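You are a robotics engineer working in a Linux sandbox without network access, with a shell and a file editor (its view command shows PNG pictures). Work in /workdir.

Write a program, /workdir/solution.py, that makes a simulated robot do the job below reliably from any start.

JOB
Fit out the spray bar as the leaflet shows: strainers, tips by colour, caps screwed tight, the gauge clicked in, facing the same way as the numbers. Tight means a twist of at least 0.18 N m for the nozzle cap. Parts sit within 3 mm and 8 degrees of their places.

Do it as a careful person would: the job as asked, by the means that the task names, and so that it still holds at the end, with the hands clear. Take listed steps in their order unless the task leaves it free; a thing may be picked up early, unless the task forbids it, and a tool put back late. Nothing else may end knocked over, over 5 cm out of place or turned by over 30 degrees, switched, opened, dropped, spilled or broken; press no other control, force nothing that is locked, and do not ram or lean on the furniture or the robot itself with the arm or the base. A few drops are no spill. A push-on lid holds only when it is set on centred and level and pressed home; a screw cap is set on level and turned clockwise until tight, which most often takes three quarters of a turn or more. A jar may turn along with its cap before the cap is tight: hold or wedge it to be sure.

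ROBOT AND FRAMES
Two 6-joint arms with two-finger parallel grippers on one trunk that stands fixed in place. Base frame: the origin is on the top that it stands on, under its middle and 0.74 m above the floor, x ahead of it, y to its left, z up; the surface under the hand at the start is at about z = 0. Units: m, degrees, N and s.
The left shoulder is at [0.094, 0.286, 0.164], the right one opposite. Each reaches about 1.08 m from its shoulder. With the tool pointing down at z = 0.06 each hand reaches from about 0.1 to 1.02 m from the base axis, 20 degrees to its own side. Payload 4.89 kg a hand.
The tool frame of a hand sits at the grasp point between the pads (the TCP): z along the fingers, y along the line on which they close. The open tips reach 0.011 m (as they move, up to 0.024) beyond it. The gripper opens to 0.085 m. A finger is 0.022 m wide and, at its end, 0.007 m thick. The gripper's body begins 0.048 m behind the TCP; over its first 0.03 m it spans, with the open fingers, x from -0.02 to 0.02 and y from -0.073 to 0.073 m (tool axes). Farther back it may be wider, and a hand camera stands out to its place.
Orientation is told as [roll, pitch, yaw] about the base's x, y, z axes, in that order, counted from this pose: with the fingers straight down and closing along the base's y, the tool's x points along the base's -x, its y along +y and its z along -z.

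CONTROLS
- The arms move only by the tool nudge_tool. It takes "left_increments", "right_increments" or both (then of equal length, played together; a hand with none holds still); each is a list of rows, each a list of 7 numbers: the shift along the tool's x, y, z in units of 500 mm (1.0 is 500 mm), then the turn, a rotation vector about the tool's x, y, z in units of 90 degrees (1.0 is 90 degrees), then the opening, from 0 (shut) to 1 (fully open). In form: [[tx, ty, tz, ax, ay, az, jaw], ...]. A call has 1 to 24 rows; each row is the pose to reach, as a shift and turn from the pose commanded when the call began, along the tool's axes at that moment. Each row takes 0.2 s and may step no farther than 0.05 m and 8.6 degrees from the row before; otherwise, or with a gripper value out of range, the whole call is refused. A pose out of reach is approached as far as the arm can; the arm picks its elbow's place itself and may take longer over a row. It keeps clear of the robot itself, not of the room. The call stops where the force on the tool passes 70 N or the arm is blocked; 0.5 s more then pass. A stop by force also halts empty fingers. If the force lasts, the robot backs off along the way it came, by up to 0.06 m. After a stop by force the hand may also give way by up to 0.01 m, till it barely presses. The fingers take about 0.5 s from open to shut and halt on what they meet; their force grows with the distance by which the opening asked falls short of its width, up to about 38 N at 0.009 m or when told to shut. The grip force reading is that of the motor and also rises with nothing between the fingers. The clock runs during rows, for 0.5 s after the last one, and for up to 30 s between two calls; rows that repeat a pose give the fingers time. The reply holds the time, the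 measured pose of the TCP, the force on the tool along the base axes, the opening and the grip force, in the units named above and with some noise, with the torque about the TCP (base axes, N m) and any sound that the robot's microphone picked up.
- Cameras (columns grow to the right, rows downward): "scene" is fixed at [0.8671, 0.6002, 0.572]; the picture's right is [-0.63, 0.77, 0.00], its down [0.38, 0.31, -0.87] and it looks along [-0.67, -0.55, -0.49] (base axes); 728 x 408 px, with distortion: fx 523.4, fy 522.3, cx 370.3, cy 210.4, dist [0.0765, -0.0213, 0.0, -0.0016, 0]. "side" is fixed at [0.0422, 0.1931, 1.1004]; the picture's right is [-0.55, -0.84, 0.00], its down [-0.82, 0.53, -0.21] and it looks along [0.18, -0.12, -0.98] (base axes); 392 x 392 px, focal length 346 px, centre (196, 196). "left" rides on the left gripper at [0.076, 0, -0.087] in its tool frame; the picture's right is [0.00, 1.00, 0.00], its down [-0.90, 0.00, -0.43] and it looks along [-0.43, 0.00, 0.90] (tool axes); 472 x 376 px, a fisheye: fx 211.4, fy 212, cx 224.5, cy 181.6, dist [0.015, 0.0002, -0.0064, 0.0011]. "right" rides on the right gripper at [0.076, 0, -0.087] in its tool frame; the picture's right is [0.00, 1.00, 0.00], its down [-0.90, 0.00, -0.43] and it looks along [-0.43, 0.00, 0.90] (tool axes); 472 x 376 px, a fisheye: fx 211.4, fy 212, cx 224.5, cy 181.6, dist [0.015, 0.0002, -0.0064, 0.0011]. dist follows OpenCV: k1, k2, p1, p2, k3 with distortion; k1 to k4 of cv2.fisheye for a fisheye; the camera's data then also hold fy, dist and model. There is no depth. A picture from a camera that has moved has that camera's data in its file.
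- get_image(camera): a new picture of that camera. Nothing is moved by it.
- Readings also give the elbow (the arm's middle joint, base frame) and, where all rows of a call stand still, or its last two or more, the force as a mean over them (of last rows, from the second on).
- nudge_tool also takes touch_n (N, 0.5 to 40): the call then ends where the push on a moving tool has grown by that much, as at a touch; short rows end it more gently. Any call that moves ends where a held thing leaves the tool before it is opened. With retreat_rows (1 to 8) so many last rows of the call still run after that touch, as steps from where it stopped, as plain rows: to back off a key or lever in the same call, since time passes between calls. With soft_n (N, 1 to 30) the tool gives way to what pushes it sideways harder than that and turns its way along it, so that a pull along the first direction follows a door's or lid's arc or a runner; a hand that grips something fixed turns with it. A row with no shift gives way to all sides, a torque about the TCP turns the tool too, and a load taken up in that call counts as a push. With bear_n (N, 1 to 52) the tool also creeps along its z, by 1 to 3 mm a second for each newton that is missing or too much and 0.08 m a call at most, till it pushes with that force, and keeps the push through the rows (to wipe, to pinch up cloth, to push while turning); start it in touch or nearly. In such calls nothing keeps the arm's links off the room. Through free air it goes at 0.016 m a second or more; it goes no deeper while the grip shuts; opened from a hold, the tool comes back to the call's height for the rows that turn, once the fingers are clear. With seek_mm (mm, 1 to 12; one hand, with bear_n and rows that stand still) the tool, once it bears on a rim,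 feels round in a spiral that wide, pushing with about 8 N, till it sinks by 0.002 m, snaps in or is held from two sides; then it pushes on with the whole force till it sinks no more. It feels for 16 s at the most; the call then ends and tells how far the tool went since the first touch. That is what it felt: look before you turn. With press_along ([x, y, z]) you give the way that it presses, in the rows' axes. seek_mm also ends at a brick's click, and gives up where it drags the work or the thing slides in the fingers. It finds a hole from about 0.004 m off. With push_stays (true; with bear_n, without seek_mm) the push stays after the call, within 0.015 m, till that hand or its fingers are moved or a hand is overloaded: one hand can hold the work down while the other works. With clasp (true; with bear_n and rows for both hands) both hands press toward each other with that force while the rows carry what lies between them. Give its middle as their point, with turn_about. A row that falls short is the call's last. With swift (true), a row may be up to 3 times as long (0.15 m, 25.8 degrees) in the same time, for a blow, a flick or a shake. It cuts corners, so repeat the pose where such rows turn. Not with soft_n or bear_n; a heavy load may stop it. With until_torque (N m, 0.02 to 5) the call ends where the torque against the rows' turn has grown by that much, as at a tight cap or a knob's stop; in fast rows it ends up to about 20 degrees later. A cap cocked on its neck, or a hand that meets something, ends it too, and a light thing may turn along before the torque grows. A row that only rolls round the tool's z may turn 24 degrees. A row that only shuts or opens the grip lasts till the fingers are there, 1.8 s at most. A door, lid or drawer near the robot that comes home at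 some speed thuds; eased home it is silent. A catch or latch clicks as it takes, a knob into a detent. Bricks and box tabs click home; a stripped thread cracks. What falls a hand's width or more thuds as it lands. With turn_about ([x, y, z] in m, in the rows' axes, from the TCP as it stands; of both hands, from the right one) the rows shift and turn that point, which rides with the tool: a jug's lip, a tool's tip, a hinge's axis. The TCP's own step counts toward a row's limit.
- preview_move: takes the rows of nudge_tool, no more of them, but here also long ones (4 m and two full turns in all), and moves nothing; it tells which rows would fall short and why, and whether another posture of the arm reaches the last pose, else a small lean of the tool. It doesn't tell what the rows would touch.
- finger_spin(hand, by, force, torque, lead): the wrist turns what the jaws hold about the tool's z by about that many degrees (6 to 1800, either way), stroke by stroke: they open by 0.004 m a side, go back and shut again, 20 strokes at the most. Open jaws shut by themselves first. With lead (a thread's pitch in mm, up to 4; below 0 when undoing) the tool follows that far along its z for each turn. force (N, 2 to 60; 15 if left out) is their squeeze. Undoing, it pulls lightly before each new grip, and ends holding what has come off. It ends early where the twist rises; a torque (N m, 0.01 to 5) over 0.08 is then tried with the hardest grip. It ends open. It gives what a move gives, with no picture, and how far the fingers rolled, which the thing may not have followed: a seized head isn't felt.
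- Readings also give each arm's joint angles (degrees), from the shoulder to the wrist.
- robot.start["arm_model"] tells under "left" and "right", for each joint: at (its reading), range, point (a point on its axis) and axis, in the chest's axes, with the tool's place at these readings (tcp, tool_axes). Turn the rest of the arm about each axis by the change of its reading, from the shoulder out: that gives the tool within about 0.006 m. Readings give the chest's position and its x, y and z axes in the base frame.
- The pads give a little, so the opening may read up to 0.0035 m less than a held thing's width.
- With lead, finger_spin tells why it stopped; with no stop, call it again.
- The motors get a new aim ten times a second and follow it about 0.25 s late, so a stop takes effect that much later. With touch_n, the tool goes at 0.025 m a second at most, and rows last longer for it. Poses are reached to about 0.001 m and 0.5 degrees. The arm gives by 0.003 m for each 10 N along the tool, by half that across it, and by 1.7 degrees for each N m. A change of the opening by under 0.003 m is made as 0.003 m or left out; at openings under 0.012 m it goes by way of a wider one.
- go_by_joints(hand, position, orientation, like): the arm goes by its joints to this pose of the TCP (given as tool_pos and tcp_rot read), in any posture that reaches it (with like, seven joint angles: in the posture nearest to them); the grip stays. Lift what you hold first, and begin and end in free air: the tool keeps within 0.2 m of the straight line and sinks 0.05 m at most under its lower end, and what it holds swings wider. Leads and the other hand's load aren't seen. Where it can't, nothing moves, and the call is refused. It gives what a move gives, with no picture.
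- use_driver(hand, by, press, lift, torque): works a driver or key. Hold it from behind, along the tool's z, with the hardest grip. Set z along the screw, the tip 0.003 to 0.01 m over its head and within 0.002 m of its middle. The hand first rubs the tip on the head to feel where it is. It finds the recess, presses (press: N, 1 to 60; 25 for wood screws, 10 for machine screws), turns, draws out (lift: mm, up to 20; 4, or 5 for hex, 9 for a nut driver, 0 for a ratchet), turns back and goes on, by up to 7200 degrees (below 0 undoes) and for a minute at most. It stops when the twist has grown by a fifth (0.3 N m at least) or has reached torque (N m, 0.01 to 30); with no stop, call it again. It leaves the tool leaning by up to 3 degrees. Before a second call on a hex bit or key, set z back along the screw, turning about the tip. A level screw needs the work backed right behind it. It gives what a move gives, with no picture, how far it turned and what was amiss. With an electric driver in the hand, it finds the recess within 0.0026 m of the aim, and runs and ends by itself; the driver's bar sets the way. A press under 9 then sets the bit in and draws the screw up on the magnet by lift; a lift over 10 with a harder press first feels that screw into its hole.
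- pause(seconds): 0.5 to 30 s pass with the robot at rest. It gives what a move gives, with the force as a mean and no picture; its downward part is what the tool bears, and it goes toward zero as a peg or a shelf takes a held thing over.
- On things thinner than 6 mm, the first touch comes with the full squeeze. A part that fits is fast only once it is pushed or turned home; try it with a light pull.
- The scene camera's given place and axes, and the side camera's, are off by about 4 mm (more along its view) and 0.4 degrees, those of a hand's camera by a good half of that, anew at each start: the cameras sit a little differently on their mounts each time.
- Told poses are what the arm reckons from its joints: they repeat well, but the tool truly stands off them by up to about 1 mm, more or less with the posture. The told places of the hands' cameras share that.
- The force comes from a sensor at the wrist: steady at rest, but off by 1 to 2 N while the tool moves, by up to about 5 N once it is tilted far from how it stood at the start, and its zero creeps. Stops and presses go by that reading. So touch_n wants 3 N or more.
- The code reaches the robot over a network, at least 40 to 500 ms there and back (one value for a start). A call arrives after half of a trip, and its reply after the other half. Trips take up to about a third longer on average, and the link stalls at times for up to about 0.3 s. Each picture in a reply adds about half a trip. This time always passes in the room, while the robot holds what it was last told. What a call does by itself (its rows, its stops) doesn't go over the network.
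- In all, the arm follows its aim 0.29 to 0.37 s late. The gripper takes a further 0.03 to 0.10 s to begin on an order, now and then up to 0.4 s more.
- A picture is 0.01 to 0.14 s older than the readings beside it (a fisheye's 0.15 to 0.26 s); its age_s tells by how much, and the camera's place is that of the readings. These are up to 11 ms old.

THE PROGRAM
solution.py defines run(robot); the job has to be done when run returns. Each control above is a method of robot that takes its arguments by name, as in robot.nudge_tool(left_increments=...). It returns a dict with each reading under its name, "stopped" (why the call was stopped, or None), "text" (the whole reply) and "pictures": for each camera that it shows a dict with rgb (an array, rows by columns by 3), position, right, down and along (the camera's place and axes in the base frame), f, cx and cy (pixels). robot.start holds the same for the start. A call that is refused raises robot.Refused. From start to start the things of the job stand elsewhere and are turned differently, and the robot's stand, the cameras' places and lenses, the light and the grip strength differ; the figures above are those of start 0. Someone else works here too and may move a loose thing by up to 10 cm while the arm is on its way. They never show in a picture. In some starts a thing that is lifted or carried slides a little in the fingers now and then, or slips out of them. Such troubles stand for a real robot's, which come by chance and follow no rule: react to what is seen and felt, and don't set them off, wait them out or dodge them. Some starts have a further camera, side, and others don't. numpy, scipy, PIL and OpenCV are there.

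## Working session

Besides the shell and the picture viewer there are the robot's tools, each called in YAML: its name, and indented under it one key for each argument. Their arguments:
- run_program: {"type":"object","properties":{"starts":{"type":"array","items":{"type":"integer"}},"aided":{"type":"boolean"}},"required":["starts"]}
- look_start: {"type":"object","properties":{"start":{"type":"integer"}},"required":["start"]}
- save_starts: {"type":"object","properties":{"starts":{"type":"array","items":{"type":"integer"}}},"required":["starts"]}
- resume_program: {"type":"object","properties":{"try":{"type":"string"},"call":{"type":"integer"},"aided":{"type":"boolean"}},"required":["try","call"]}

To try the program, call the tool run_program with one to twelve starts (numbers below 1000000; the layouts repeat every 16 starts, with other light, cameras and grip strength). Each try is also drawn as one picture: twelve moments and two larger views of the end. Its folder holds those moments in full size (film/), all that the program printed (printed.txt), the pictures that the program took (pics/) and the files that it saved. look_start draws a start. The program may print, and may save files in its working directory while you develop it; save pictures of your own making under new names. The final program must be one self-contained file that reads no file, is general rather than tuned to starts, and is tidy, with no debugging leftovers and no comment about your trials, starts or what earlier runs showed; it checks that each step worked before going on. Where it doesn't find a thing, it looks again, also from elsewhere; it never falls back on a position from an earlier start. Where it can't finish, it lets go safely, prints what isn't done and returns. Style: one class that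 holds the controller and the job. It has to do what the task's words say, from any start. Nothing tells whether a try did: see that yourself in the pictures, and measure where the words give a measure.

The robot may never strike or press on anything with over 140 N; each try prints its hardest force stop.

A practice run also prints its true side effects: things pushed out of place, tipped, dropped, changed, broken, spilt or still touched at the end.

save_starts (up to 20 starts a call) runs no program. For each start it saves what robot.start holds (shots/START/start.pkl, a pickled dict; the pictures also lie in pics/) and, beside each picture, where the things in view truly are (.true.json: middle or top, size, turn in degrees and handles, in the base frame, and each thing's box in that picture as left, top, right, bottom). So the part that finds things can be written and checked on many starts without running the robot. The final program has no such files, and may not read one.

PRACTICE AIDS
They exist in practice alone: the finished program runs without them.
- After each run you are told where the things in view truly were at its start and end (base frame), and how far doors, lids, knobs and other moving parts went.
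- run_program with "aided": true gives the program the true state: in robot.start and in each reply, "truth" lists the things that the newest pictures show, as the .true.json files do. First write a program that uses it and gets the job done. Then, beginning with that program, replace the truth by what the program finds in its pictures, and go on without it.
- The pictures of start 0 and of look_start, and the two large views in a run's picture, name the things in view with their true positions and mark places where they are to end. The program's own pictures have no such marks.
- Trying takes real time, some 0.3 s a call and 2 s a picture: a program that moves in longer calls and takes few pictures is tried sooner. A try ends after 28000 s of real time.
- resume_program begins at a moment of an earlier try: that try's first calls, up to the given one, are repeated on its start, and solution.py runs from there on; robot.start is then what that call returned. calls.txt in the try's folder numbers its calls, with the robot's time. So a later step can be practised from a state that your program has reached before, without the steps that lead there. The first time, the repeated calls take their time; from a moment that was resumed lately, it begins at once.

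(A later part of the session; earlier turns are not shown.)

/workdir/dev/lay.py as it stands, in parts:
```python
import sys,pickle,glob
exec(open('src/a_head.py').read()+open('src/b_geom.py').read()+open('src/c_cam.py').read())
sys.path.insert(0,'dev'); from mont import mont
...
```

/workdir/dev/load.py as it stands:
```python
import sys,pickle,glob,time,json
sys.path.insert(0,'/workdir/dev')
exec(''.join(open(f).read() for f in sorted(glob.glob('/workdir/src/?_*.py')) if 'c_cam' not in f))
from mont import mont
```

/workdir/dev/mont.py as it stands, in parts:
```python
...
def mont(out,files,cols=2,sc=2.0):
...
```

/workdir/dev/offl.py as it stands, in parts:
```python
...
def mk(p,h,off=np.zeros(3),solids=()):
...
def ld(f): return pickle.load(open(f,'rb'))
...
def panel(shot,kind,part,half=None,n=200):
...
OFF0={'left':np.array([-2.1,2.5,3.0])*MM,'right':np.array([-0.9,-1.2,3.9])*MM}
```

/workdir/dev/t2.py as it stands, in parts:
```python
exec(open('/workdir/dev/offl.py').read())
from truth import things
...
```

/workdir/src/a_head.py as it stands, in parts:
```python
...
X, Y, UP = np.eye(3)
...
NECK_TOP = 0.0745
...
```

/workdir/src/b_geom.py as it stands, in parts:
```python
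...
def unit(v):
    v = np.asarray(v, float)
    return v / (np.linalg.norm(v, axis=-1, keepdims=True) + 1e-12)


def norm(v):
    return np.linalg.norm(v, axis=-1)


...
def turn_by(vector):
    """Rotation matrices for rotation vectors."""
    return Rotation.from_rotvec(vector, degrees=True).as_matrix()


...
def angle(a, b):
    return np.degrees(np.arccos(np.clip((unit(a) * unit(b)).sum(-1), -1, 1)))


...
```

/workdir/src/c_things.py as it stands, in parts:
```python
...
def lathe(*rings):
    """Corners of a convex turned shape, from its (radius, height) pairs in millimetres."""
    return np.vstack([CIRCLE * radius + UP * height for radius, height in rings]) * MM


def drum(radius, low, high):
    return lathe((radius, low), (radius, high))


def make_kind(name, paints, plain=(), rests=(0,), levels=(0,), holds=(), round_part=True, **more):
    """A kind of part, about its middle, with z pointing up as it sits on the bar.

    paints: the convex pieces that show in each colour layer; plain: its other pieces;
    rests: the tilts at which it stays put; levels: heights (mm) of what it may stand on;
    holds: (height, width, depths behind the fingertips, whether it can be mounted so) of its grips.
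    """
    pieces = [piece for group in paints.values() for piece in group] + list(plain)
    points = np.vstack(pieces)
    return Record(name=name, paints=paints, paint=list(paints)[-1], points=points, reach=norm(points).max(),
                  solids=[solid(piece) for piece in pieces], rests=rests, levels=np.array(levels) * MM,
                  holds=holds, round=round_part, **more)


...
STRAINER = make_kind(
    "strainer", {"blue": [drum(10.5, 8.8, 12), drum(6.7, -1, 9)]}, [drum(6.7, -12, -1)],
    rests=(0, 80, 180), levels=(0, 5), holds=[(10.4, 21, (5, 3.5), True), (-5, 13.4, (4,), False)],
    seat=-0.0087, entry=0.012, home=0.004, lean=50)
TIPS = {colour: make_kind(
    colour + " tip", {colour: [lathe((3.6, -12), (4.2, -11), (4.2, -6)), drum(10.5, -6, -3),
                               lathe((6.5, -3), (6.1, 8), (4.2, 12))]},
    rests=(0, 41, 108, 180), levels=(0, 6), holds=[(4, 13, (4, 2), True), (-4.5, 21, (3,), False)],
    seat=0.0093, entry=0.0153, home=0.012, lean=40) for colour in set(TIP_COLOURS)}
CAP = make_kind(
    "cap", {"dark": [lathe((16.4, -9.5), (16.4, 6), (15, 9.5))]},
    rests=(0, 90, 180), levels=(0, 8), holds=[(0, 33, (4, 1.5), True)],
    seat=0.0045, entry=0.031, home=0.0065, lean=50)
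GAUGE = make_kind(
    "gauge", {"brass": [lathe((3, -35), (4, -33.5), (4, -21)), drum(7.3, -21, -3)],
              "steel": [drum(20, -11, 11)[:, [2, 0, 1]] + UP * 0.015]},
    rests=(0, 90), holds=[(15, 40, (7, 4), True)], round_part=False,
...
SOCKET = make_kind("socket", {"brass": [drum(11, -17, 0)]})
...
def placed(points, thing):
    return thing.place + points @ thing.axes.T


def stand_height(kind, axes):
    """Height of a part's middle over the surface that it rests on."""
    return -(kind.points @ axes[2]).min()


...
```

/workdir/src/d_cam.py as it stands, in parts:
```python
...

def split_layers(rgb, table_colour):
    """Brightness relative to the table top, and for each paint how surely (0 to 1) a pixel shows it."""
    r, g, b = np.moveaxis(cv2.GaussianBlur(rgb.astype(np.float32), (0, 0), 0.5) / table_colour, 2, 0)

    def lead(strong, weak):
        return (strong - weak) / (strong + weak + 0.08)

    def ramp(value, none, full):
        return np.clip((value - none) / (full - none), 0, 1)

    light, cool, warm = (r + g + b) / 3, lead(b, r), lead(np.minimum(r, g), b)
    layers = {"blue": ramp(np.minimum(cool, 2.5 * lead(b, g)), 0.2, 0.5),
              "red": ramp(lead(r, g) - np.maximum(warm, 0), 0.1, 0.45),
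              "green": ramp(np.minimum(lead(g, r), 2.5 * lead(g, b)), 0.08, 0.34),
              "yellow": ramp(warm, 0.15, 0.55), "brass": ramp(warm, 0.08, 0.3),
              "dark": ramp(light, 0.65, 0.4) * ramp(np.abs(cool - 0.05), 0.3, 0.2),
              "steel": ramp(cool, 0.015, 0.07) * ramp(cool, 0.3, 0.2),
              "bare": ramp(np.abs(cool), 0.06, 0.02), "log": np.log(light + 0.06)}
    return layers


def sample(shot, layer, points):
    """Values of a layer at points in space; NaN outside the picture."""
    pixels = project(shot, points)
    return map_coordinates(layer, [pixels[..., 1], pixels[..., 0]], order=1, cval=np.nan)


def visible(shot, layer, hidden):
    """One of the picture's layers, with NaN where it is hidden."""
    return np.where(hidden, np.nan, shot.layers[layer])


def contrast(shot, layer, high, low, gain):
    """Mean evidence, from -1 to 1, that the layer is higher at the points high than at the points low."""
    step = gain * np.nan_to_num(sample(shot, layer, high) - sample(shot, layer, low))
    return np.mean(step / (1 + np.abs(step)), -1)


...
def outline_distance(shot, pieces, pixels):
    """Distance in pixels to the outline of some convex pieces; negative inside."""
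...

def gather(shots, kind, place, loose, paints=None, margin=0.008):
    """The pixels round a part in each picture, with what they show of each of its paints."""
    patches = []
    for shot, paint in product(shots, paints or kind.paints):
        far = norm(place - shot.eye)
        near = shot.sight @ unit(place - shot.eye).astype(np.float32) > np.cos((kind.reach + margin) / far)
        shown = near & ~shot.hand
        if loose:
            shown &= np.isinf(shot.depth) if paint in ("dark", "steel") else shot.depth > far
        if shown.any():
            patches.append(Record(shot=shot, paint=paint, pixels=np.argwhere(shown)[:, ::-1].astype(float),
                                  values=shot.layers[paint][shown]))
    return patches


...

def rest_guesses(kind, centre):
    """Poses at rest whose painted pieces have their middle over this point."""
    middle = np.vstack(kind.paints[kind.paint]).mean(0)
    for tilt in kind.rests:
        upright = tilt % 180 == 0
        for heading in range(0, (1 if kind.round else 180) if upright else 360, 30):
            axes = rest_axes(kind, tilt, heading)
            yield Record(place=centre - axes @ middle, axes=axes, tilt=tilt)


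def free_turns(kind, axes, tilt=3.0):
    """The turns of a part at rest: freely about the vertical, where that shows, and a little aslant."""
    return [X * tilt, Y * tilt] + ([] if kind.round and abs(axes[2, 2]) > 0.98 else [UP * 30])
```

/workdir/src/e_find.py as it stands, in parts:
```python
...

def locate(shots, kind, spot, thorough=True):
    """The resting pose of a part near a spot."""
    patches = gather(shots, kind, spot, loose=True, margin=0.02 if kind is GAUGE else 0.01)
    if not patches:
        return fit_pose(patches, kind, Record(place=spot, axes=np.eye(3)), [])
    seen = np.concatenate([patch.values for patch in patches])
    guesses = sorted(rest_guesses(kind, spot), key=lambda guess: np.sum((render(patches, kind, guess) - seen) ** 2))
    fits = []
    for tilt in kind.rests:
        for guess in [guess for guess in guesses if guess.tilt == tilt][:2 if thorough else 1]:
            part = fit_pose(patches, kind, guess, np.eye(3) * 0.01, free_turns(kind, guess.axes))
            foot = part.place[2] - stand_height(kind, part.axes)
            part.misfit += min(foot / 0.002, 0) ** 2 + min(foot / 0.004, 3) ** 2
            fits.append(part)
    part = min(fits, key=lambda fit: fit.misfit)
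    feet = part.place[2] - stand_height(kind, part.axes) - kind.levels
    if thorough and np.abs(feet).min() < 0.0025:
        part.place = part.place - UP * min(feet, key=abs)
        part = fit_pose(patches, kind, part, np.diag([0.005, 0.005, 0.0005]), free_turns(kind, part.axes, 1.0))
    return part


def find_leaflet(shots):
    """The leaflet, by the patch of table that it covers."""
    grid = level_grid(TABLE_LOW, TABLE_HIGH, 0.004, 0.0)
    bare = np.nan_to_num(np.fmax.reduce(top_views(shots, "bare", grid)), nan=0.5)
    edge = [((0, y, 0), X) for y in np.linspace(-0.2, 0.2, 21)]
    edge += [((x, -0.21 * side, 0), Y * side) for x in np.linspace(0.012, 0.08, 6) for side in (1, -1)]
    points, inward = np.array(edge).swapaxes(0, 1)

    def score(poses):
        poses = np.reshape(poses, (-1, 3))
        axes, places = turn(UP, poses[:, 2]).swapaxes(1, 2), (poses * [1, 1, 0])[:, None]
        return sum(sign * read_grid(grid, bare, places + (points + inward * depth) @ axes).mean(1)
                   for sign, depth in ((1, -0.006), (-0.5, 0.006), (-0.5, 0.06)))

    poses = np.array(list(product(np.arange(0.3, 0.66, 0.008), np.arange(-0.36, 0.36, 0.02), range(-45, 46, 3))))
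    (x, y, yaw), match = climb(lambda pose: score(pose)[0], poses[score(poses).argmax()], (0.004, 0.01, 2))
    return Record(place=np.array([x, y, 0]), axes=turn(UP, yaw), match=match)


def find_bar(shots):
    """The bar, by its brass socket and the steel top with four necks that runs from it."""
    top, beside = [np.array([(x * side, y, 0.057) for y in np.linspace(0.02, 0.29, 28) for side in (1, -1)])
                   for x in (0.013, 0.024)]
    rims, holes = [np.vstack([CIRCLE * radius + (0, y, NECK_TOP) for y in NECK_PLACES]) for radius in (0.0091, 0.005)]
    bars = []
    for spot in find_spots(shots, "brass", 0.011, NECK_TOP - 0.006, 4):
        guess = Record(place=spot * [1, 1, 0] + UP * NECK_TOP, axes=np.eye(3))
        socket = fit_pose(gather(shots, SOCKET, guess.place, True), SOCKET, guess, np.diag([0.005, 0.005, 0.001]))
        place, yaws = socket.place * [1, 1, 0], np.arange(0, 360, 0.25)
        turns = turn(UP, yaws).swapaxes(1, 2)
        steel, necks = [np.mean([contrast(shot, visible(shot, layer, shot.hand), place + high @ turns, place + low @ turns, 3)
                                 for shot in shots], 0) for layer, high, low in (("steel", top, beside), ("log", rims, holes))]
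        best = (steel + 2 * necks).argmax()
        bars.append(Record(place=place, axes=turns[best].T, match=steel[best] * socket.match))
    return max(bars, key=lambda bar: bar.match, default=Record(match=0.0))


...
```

View /workdir/v/a.png

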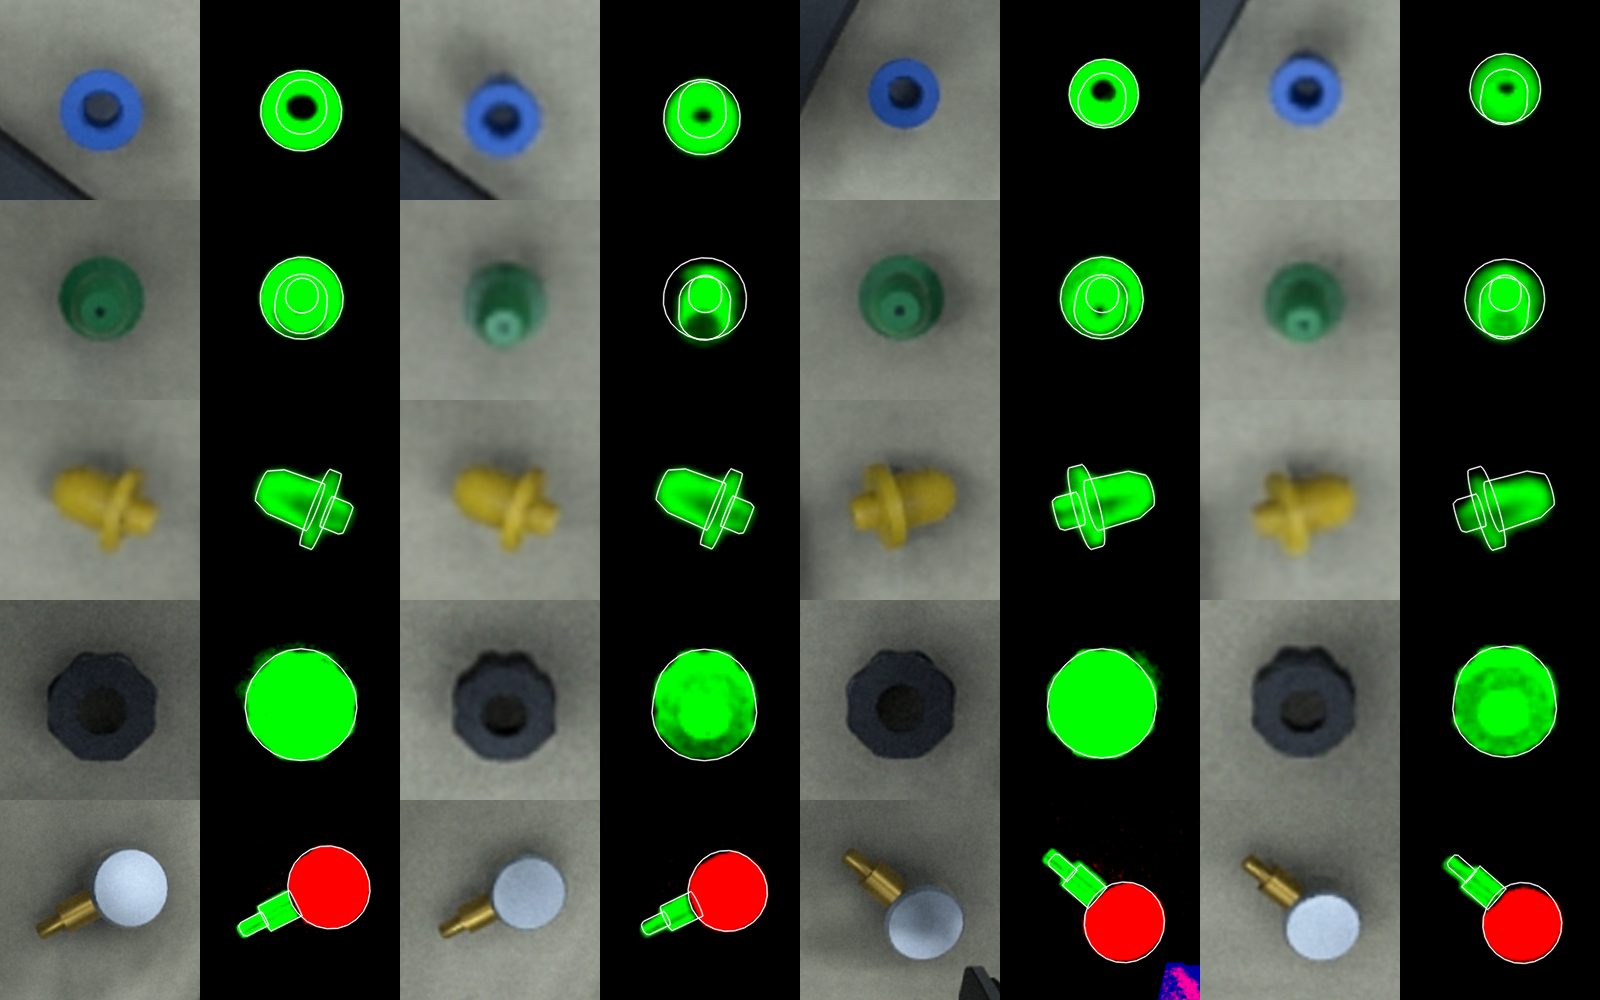

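```bash
cd /workdir; python3 - <<'EOF'
s=open('src/d_cam.py').read()
a=s.index('def split_layers'); b=s.index('def sample(')
s=s[:a]+'''def ramp(value, none, full):
    return np.clip((value - none) / (full - none), 0, 1)


def sharpen(value, none, full):
    """0 where the value is under none and 1 where it is over full, with each edge half way up its step."""
    disc = cv2.getStructuringElement(cv2.MORPH_ELLIPSE, (5, 5))
    high, low = cv2.dilate(value, disc), np.minimum(cv2.erode(value, disc), none)
    return ramp(high, none, full) * ramp((value - low) / (np.maximum(high, full) - low), 0.15, 0.85)


def split_layers(rgb, table_colour):
    """How surely (0 to 1) each pixel shows each paint or the bare table, and the log of its brightness."""
    r, g, b = np.moveaxis(cv2.GaussianBlur(rgb.astype(np.float32), (0, 0), 0.5) / table_colour, 2, 0)

    def lead(strong, weak):
        return (strong - weak) / (strong + weak + 0.08)

    light, cool = (r + g + b) / 3, lead(b, r)
    warm, grey = np.maximum(lead(np.minimum(r, g), b), 0), ramp(np.abs(cool - 0.06), 0.26, 0.16)
    return {"blue": sharpen(np.maximum(np.minimum(cool, 2.5 * lead(b, g)), 0.08), 0.2, 0.32),
            "red": sharpen(np.maximum(lead(r, g) - warm, 0), 0.07, 0.16),
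            "green": sharpen(np.maximum(np.minimum(lead(g, r), 2.5 * lead(g, b)), 0), 0.07, 0.14),
            "yellow": sharpen(warm, 0.12, 0.24), "brass": sharpen(warm, 0.07, 0.15),
            "dark": sharpen(0.6 - light + 2 * np.clip(cool, 0, 0.11), 0.15, 0.28) * grey,
            "steel": sharpen(np.maximum(cool, 0), 0.03, 0.06) * grey,
            "bare": ramp(np.abs(cool), 0.06, 0.02), "log": np.log(light + 0.06)}


'''+s[b:]
a=s.index('def gather'); b=s.index('def rest_guesses')
s=s[:a]+'''def gather(shots, kind, place, loose, margin=0.006, most=2000):
    """The pixels round a part in each picture, with what they show of its paints.

    A part that is held or mounted isn't hidden by the bar, and only its first paint can be trusted.
    """
    patches, paints = [], list(kind.paints)[:None if loose else 1]
    for shot in shots:
        far = norm(place - shot.eye)
        shown = ~shot.hand & (shot.sight @ unit(place - shot.eye).astype(np.float32) > np.cos((kind.reach + margin) / far))
        if loose:
            shown &= np.isinf(shot.depth) if kind.paint in ("dark", "steel") else shot.depth > far
        rows, columns = np.argwhere(shown)[::1 + shown.sum() // most].T
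        if len(rows):
            patches.append(Record(shot=shot, pixels=np.stack([columns, rows], 1).astype(float),
                                  values={paint: shot.layers[paint][rows, columns] for paint in paints}))
    return patches


def render(patches, part, swell=0.0):
    """What the patches would show of a part, and what they do show.

    Plain pieces may show the paint or not. Of the gauge's case only the top surely looks like steel.
    """
    model, seen = [], []
    for patch in patches:
        def cover(pieces):
            return 0.5 - 0.5 * np.tanh(outline_distance(patch.shot, pieces, patch.pixels) - swell)

        plain = cover([placed(piece, part) for piece in part.kind.plain]) if part.kind.plain else 0.0
        for paint, values in patch.values.items():
            pieces = [placed(piece, part) for piece in part.kind.paints[paint]]
            if paint == "steel":
                must, may = cover([pieces[0][pieces[0][:, 2] > pieces[0][:, 2].max() - 0.008]]), plain
            elif part.kind is GAUGE:
                may = cover(pieces)
                must = may * (1 - plain)
            else:
                must = cover(pieces)
                may = np.maximum(must, plain)
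            model.append(np.clip(values, must, may))
            seen.append(values)
    return np.concatenate(model), np.concatenate(seen)


def fit_pose(patches, guess, shifts, turns=(), pivot=np.zeros(3)):
    """The pose near guess that explains the patches best, with its match (0 to 1) and its misfit.

    shifts and turns are the ways in which the part may differ from the guess, each as long as its
    standard deviation; the turns are about the pivot, a point of the part.
    """
    if sum(len(patch.pixels) for patch in patches) < 30:
        return Record(kind=guess.kind, place=guess.place, axes=guess.axes, match=0.0, misfit=np.inf)
    shifts, turns = np.reshape(shifts, (-1, 3)), np.reshape(turns, (-1, 3))

    def pose(u):
        axes = turn_by(u[1 + len(shifts):] @ turns) @ guess.axes
        place = guess.place + u[1:1 + len(shifts)] @ shifts + (guess.axes - axes) @ pivot
        return Record(kind=guess.kind, place=place, axes=axes)

    def errors(u):
        return np.concatenate([np.subtract(*render(patches, pose(u), SWELL * u[0])), u])

    best = least_squares(errors, np.zeros(1 + len(shifts) + len(turns)), method="lm", xtol=1e-3, ftol=1e-3, max_nfev=150)
    part = pose(best.x)
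    model, seen = render(patches, part, SWELL * best.x[0])
    part.match, part.misfit = 2 * model @ seen / (model @ model + seen @ seen + 8), 2 * best.cost
    return part


'''+s[b:]
s=s.replace("yield Record(place=centre - axes @ middle, axes=axes, tilt=tilt)","yield Record(kind=kind, place=centre - axes @ middle, axes=axes, tilt=tilt)")
open('src/d_cam.py','w').write(s)
s=open('src/c_things.py').read()
s=s.replace("paint=list(paints)[-1], points","paint=list(paints)[-1], plain=plain, points")
s=s.replace('''GAUGE = make_kind(
    "gauge", {"brass": [lathe((3, -35), (4, -33.5), (4, -21)), drum(7.3, -21, -3)],
              "steel": [drum(20, -11, 11)[:, [2, 0, 1]] + UP * 0.015]},''','''CASE = drum(20, -11, 11)[:, [2, 0, 1]] + UP * 0.015
GAUGE = make_kind(
    "gauge", {"brass": [lathe((3, -35), (4, -33.5), (4, -21)), drum(7.3, -21, -3)], "steel": [CASE]}, [CASE],''')
open('src/c_things.py','w').write(s)
s=open('src/a_head.py').read()
s+="SWELL = 0.2\n"
open('src/a_head.py','w').write(s)
s=open('src/e_find.py').read()
a=s.index('def locate'); b=s.index('def find_leaflet')
s=s[:a]+'''def locate(shots, kind, spot):
    """The resting pose of a part near a spot."""
    patches = gather(shots, kind, spot, True, margin=0.018 if kind is GAUGE else 0.008, most=700)
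    guesses = list(rest_guesses(kind, spot))
    if patches:
        guesses.sort(key=lambda guess: norm(np.subtract(*render(patches, guess))))
    fits = []
    for tilt in kind.rests:
        for guess in [guess for guess in guesses if guess.tilt == tilt][:2]:
            part = fit_pose(patches, guess, np.eye(3) * 0.01, free_turns(kind, guess.axes, 1.0))
            foot = part.place[2] - stand_height(kind, part.axes)
            part.misfit += min(foot / 0.0015, 0) ** 2 + np.clip(foot / 0.004, 0, 3.5) ** 2
            fits.append(part)
    part = min(fits, key=lambda fit: fit.misfit)
    patches = gather(shots, kind, part.place, True, margin=0.004)
    part = fit_pose(patches, part, np.eye(3) * 0.003, free_turns(kind, part.axes, 2.0))
    part.raw = part.place.copy()
    foot = min(part.place[2] - stand_height(kind, part.axes) - kind.levels, key=abs)
    if abs(foot) < 0.003:
        part.place = part.place - UP * foot
        raw = part.raw
        part = fit_pose(patches, part, np.diag([0.003, 0.003, 0.0003]), free_turns(kind, part.axes, 0.5))
        part.raw = raw
    return part


'''+s[b:]
s=s.replace("guess = Record(place=spot * [1, 1, 0] + UP * NECK_TOP, axes=np.eye(3))","guess = Record(kind=SOCKET, place=spot * [1, 1, 0] + UP * NECK_TOP, axes=np.eye(3))")
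s=s.replace("guess.place, True), SOCKET, guess,","guess.place, True), guess,")
open('src/e_find.py','w').write(s)
EOF
cat > dev/t3.py <<'EOF'
exec(open('/workdir/dev/offl.py').read())
ims=[]
for pre,h,kind,spot in [('str','left',STRAINER,(0.396,0.356,0.016)),('grn','left',TIPS['green'],(0.42,0.239,0.016)),('lie','left',TIPS['yellow'],(0.321,0.422,0.016)),('cap','right',CAP,(0.182,-0.168,0.016)),('gauge','right',GAUGE,(0.458,-0.07,0.016))]:
    fs=sorted(glob.glob(f'runs/004_start0/{pre}_*_[ad].pkl'))
    shots={f:mk(ld(f),h,OFF0[h]) for f in fs}
    prs=[(a,b) for a,b in combinations(fs,2) if 22<angle(shots[a].eye-spot,shots[b].eye-spot)<45]
    for a,b in prs[::max(1,len(prs)//5)]:
        ss=[shots[a],shots[b]]
        t0=time.time(); p=locate(ss,kind,np.array(spot)); print(pre,(p.raw*1e3).round(1),(p.place*1e3).round(1),angle(p.axes[:,2],UP).round(1),np.degrees(np.arctan2(p.axes[1,2],p.axes[0,2])).round(1),round(p.match,3),round(p.misfit,1),'t %.1f'%(time.time()-t0))
        if len(ims)<4*(1+['str','grn','lie','cap','gauge'].index(pre)): ims+=[panel(s,kind,p) for s in ss]
mont('v/a.png',ims,4,1.0)
EOF
OMP_NUM_THREADS=1 python3 dev/t3.py
```

```text
str [395.6 355.8  11.7] [395.6 355.9  12. ] 0.6 169.0 0.98 22.4 t 0.2
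str [395.6 355.8  10.8] [395.6 355.9  11.9] 0.3 131.7 0.959 40.8 t 0.1
str [395.8 355.3  11. ] [395.6 355.6  11.9] 0.2 -134.2 0.971 29.8 t 0.2
str [395.8 355.8  11. ] [395.7 355.8  11.9] 0.3 -13.7 0.964 34.4 t 0.2
str [395.8 355.8  11.8] [395.7 355.7  12.1] 0.9 -73.2 0.973 28.2 t 0.2
str [395.9 355.8  12.1] [395.9 355.8  12.1] 1.2 17.4 0.983 15.4 t 0.2
grn [420.2 238.3  11.2] [420.  238.4  11.8] 1.3 -119.2 0.934 138.9 t 0.3
grn [420.2 237.8  10.3] [420.  238.4  11.9] 2.7 -113.7 0.909 130.2 t 0.4
grn [420.1 238.4  11.2] [419.8 238.4  11.9] 0.3 -46.4 0.949 76.5 t 0.4
grn [420.  238.2  10.9] [419.7 238.3  12. ] 1.2 -90.6 0.918 66.7 t 0.3
grn [420.1 238.5  11.9] [420.1 238.5  12. ] 0.4 -94.9 0.927 60.8 t 0.5
grn [419.9 238.8  12.1] [419.9 238.8  12.1] 1.6 105.9 0.971 63.9 t 0.4
grn [420.3 238.5  10.9] [420.  238.5  11.8] 0.7 -15.8 0.979 32.5 t 0.4
grn [419.9 239.1  11.9] [419.9 239.   12.1] 2.2 88.0 0.965 51.3 t 0.4
grn [420.3 238.7  10.8] [420.1 238.5  12. ] 1.3 -4.2 0.973 22.1 t 0.3
lie [321.4 422.6   8.3] [321.5 422.7   8.9] 107.7 101.5 0.978 19.5 t 0.3
lie [321.4 422.6   8.5] [321.4 422.7   9. ] 107.5 101.1 0.978 19.0 t 0.3
lie [321.3 422.3  11.1] [321.4 422.3  12. ] 1.4 133.3 0.901 108.5 t 0.3
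lie [321.6 422.4   8.3] [321.6 422.4   9. ] 107.7 101.5 0.977 18.2 t 0.3
lie [323.4 419.1  11.6] [323.4 419.1  11.5] 40.3 -51.9 0.949 115.2 t 0.4
cap [ 182.  -167.7   10.7] [ 182.1 -167.6   10.2] 1.0 116.5 0.96 133.7 t 0.1
cap [ 182.  -167.7   10.6] [ 182.3 -167.6    9.9] 0.3 -151.3 0.965 109.4 t 0.1
cap [ 182.  -167.8   11. ] [ 182.1 -167.6   10.2] 1.2 142.7 0.956 134.7 t 0.1
cap [ 182.1 -167.8   11.1] [ 182.3 -167.6   10. ] 0.8 179.4 0.962 107.1 t 0.1
gauge [449.  -82.3   9.6] [448.  -81.8  11.9] 91.9 50.0 0.983 25.6 t 0.4
gauge [449.4 -82.3   9.2] [448.4 -81.8  11.5] 91.3 51.1 0.986 20.2 t 0.4
gauge [448.9 -82.1  10. ] [448.2 -81.9  11.9] 92.2 50.7 0.984 26.1 t 0.3
gauge [449.  -82.3   9.8] [448.3 -82.   12. ] 91.8 49.5 0.983 22.0 t 0.4
gauge [448.8 -82.3  10.5] [448.5 -82.3  12. ] 92.2 50.4 0.986 17.5 t 0.3
gauge [449.5 -81.9  10.3] [449.3 -82.1  11.2] 90.5 49.6 0.982 20.0 t 0.3
gauge [449.2 -82.1  10. ] [448.6 -82.5  11.9] 91.9 48.7 0.981 22.8 t 0.4
gauge [449.3 -82.2  10.1] [448.6 -82.7  12.2] 92.2 50.9 0.983 18.7 t 0.4
gauge [449.1 -82.2  10.3] [448.4 -82.7  12.3] 92.6 50.2 0.986 15.7 t 0.2
```

View /workdir/v/a.png

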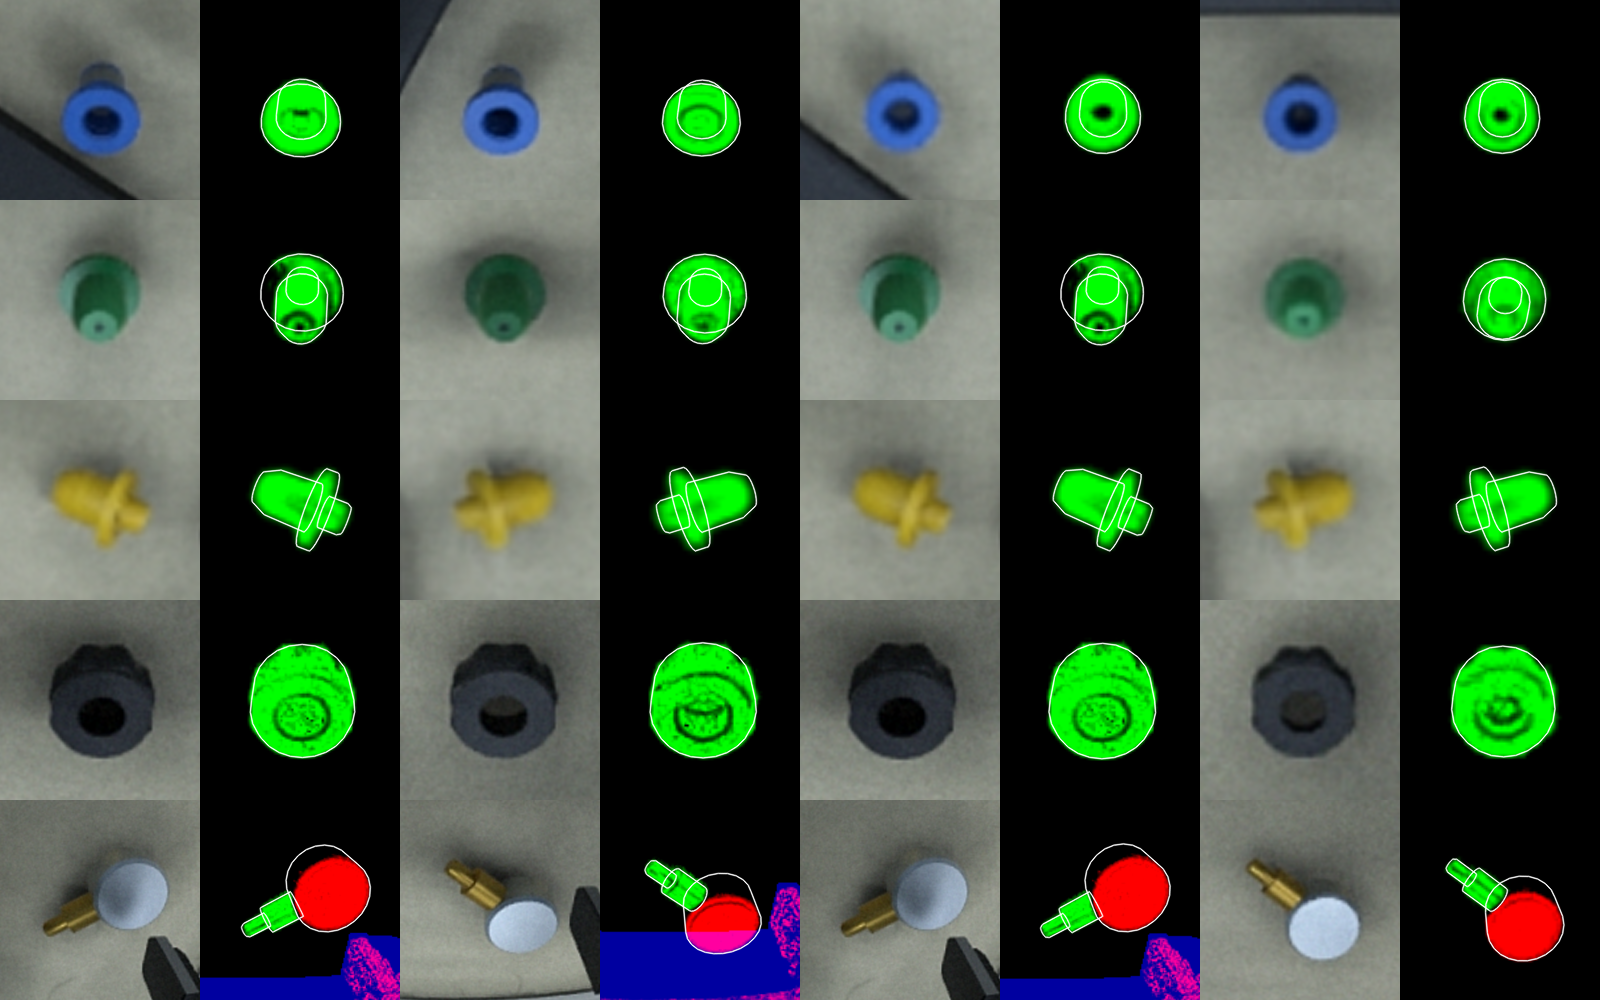

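```bash
cd /workdir && ls && wc -l src/*.py dev/*.py && cat src/a_head.py src/b_geom.py
```

```text
data
dev
pics
runs
shots
solution.py
src
start0
v
   31 src/a_head.py
  175 src/b_geom.py
   72 src/c_things.py
  197 src/d_cam.py
  129 src/e_find.py
   47 dev/ba0.py
   40 dev/ba1.py
   34 dev/ba2.py
   29 dev/base.py
   28 dev/cam.py
   48 dev/exp1.py
   10 dev/exp2.py
   33 dev/exp3.py
   10 dev/exp4.py
   17 dev/exp_head.py
   27 dev/fcal.py
   33 dev/fit0.py
   13 dev/g.py
   45 dev/kin.py
    9 dev/lay.py
    4 dev/load.py
   16 dev/mont.py
   44 dev/offl.py
   77 dev/old_c_cam.py
   37 dev/selfc.py
   23 dev/selfc2.py
   23 dev/t1.py
   18 dev/t2.py
   11 dev/t3.py
   12 dev/truth.py
 1292 total
"""Fit out the spray bar: strainers, tips by colour, caps screwed tight, then the gauge.

Everything is found with the two hand cameras. Lengths are in metres unless they are scaled by MM,
and angles are in degrees. A pose is a place and a matrix whose columns are the axes.
"""
from itertools import combinations, product
from types import SimpleNamespace as Record

import cv2
import numpy as np
from scipy.ndimage import distance_transform_edt, map_coordinates, maximum_filter
from scipy.optimize import least_squares, minimize
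from scipy.spatial import ConvexHull
from scipy.spatial.transform import Rotation

MM = 0.001
X, Y, UP = np.eye(3)
DOWN = np.diag([-1.0, 1.0, -1.0])
CIRCLE = np.array([[np.cos(a), np.sin(a), 0.0] for a in np.radians(np.arange(0, 360, 15))])

HANDS = ("left", "right")
FULL_OPENING = 0.085
CAMERA_EYE = np.array([0.076, 0.0, -0.088])  # in the tool frame, before calibration
CAMERA_AXES = np.array([[0, 1, 0], [-0.9022, 0, -0.4313], [-0.4313, 0, 0.9022]]).T

TABLE_LOW, TABLE_HIGH = np.array([-0.07, -0.62]), np.array([0.74, 0.59])
TIP_COLOURS = ("red", "yellow", "green", "red")  # as the leaflet gives them for necks 1 to 4
NECK_PLACES = (0.257, 0.192, 0.127, 0.062)       # along the bar, from the gauge's socket
NECK_TOP = 0.0745
CAP_TORQUE = 0.3                                 # N m
SWELL = 0.2


# ---------------------------------------------------------------- geometry

def unit(v):
    v = np.asarray(v, float)
    return v / (np.linalg.norm(v, axis=-1, keepdims=True) + 1e-12)


def norm(v):
    return np.linalg.norm(v, axis=-1)


def turn(axis, degrees):
    """Rotation matrices about an axis."""
    return turn_by(np.multiply.outer(degrees, unit(axis)))


def turn_by(vector):
    """Rotation matrices for rotation vectors."""
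    return Rotation.from_rotvec(vector, degrees=True).as_matrix()


def rotation_vector(matrix):
    return Rotation.from_matrix(matrix).as_rotvec(degrees=True)


def angle(a, b):
    return np.degrees(np.arccos(np.clip((unit(a) * unit(b)).sum(-1), -1, 1)))


def direction(tilt, heading):
    """Unit vector that leans from the vertical by tilt, toward heading."""
    t, h = np.radians(tilt), np.radians(heading)
    return np.array([np.sin(t) * np.cos(h), np.sin(t) * np.sin(h), np.cos(t)])


def frame(z, y=None):
    """Right-handed axes (as columns) with this z, and y as near as possible to the given one."""
    z = unit(z)
    if y is None:
        y = Y if abs(z[1]) < 0.9 else X
    x = unit(np.cross(y, z))
    return np.array([x, np.cross(z, x), z]).T


def swing(a, b):
    """The least rotation that takes direction a to direction b."""
    axis = np.cross(a, b)
    return turn(axis if norm(axis) > 1e-9 else frame(a)[:, 0], angle(a, b))


def box(low, high):
    return np.array(list(product(*zip(low, high))), float)


def beads(a, b, count, radius):
    """Spheres (x, y, z, r) in a row from a to b; a and b may be arrays of points."""
    a, b = np.asarray(a, float)[..., None, :], np.asarray(b, float)[..., None, :]
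    centres = a + (b - a) * np.linspace(0, 1, count)[:, None]
    return np.concatenate([centres, np.full(centres.shape[:-1] + (1,), radius)], -1)


def gaps(spheres, others):
    """Distance from each of spheres (..., n, 4) to the nearest of others (..., m, 4)."""
    a, b = spheres[..., :3], others[..., :3]
    squares = (a * a).sum(-1)[..., None] + (b * b).sum(-1)[..., None, :] - 2 * a @ np.swapaxes(b, -1, -2)
    return (np.sqrt(np.maximum(squares, 0)) - others[..., None, :, 3]).min(-1) - spheres[..., 3]


def solid(corners):
    """The bounding planes (normal, offset) of the convex body with these corners."""
    return np.unique(ConvexHull(corners).equations.round(6), axis=0)


def depth_outside(planes, points):
    return (points @ planes[:, :3].T + planes[:, 3]).max(-1)


# ---------------------------------------------------------------- arm and gripper

def read_arm(model, chest):
    """Link lengths of a six-joint arm whose second, third and fourth axes are parallel."""
    point, axis = np.array(model["point"]) + chest, np.array(model["axis"])
    side = np.sign(axis[0, 2])
    across = axis[1] * side
    wrist = point[5] + axis[5] * ((point[6] - point[5]) @ axis[5])
    limits = np.array(model["range"])[[0, 1, 3, 4, 5, 6]] + [4, -4]
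    limits[2] = 20, 157   # elbow: neither stretched nor folded up
    limits[4] = 20, 160   # wrist: clear of its singular postures
    return Record(base=point[0], side=side, limits=limits,
                  shoulder=(point[1] - point[0]) @ across, offset=(wrist - point[0]) @ across,
                  upper=norm(np.cross(point[3] - point[1], across)),
                  fore=norm(np.cross(point[4] - point[3], across)),
                  link=norm(wrist - point[5]), tool=norm(model["tcp"] + chest - wrist))


def inverse(arm, places, axes):
    """Joint angles (n, 6) for tool poses; NaN where out of reach."""
    mirror = np.array([1, arm.side, 1])
    axes = np.reshape(axes, (-1, 3, 3))
    x, z = axes[..., 0] * mirror, axes[..., 2] * mirror
    wrist = (np.reshape(places, (-1, 3)) - arm.base) * mirror - arm.tool * z
    with np.errstate(invalid="ignore", divide="ignore"):
        q1 = np.arctan2(wrist[:, 1], wrist[:, 0]) - np.arcsin(arm.offset / norm(wrist[:, :2]))
        ahead = np.stack([np.cos(q1), np.sin(q1), 0 * q1], 1)
        across = np.cross(UP, ahead)
        link = unit(np.cross(z, across))
        hub = wrist - arm.link * link
        out, high = (hub * ahead).sum(1), hub[:, 2]
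        q3 = np.arccos((out ** 2 + high ** 2 - arm.upper ** 2 - arm.fore ** 2) / (2 * arm.upper * arm.fore))
        q2 = np.arctan2(out, high) - np.arctan2(arm.fore * np.sin(q3), arm.upper + arm.fore * np.cos(q3))
        q4 = q2 + q3 + np.arctan2(link[:, 2], (link * ahead).sum(1))
        q5 = np.arccos((z * across).sum(1))
        q6 = np.arctan2(-(x * np.cross(z, link)).sum(1), -(x * link).sum(1))
    return np.degrees(np.stack([q1, q2, q3, q4, q5, q6], 1))


def forward(arm, joints):
    """Tool places, tool axes and the corners of the arm's skeleton for joint angles (n, 6)."""
    q1, q2, q3, q4, q5, q6 = np.radians(joints).T[..., None]
    mirror = np.array([1, arm.side, 1])
    ahead = np.concatenate([np.cos(q1), np.sin(q1), 0 * q1], 1)
    across = np.cross(UP, ahead)
    elbow = arm.upper * (ahead * np.sin(q2) + UP * np.cos(q2))
    hub = elbow + arm.fore * (ahead * np.sin(q2 + q3) + UP * np.cos(q2 + q3))
    link = ahead * np.cos(q2 + q3 - q4) - UP * np.sin(q2 + q3 - q4)
    z = across * np.cos(q5) + np.cross(across, link) * np.sin(q5)
    x = -link * np.cos(q6) - np.cross(z, link) * np.sin(q6)
    bend = hub + arm.offset * across
    wrist = bend + arm.link * link
    corners = [0 * hub, arm.shoulder * across, elbow + arm.shoulder * across, elbow, hub, bend, wrist]
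    skeleton = np.stack(corners, 1) * mirror + arm.base
    x, z = x * mirror, z * mirror
    return skeleton[:, -1] + arm.tool * z, np.stack([x, np.cross(z, x), z], -1), skeleton


def fingertip(opening):
    """How far the fingertips reach beyond the TCP: they swing forward as they close."""
    return np.sqrt(0.0572 ** 2 - (opening / 2 - 0.005) ** 2) - 0.0331


def gripper_pieces(opening):
    """Corners of convex shapes that hide what the gripper hides, in the tool frame."""
    tip, half = fingertip(opening), opening / 2
    pad = box((-0.0115, half - 0.0003, tip - 0.04), (0.0115, half + 0.008, tip))
    back = np.vstack([box((-0.013, half + 0.004, tip - 0.006), (0.013, half + 0.016, tip - 0.005)),
                      box((-0.021, half + 0.001, tip - 0.04), (0.021, half + 0.04, tip - 0.035))])
    body = box((-0.022, -0.1, -0.14), (0.022, 0.1, tip - 0.037))
    return [pad, back, pad * [1, -1, 1], back * [1, -1, 1], body]


def hand_spheres(opening):
    """Spheres that cover the gripper, its camera and the wrist, in the tool frame; fingers first."""
    tip, half = fingertip(opening) / MM, opening / 2 / MM
    finger = [(x, half + 3.5, tip - 2.7, 3.5) for x in (-8.3, 0, 8.3)]
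    finger += [(x, half + 7, tip - back, 7) for x in (-4.5, 4.5) for back in (11, 22)]
    finger += [(0, half + 7, tip - 33, 11), (0, half + 13, tip - 48, 16),
               (0, 37 + 0.55 * half, tip - 74, 19), (0, 56, tip - 102, 20)]
    body = [(0, 0, -72, 26), (81, 0, -103, 27), (-43, 0, -98, 23), (-43, 0, -125, 23)]
    body += [(0, 0, -back, 41) for back in (100, 130, 165, 200, 250)]
    return np.array(finger + [(x, -y, z, r) for x, y, z, r in finger] + body) * MM


def arm_spheres(arm, joints, shape):
    """Spheres of (hand and wrist, forearm and elbow, column and upper arm); shape is the hand's."""
    places, axes, skeleton = forward(arm, joints)
    base, shoulder, upper, elbow, hub, bend, wrist = np.swapaxes(skeleton, 0, 1)
    hand = np.repeat(shape[None], len(joints), 0)
    hand[..., :3] = places[:, None] + shape[:, :3] @ np.swapaxes(axes, 1, 2)
    groups = ([hand, beads(hub, bend, 4, 0.042), beads(bend, wrist, 3, 0.042)],
              [beads(elbow, hub, 10, 0.04), beads(upper, elbow, 4, 0.058)],
              [beads(base - 0.15 * UP, base - 0.13 * UP, 2, 0.073), beads(base - 0.1 * UP, base + 0.02 * UP, 5, 0.06),
               beads(base, shoulder * 1.2 - base * 0.2, 6, 0.06), beads(shoulder, upper, 12, 0.05)])
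    return [np.concatenate(group, 1) for group in groups]
```

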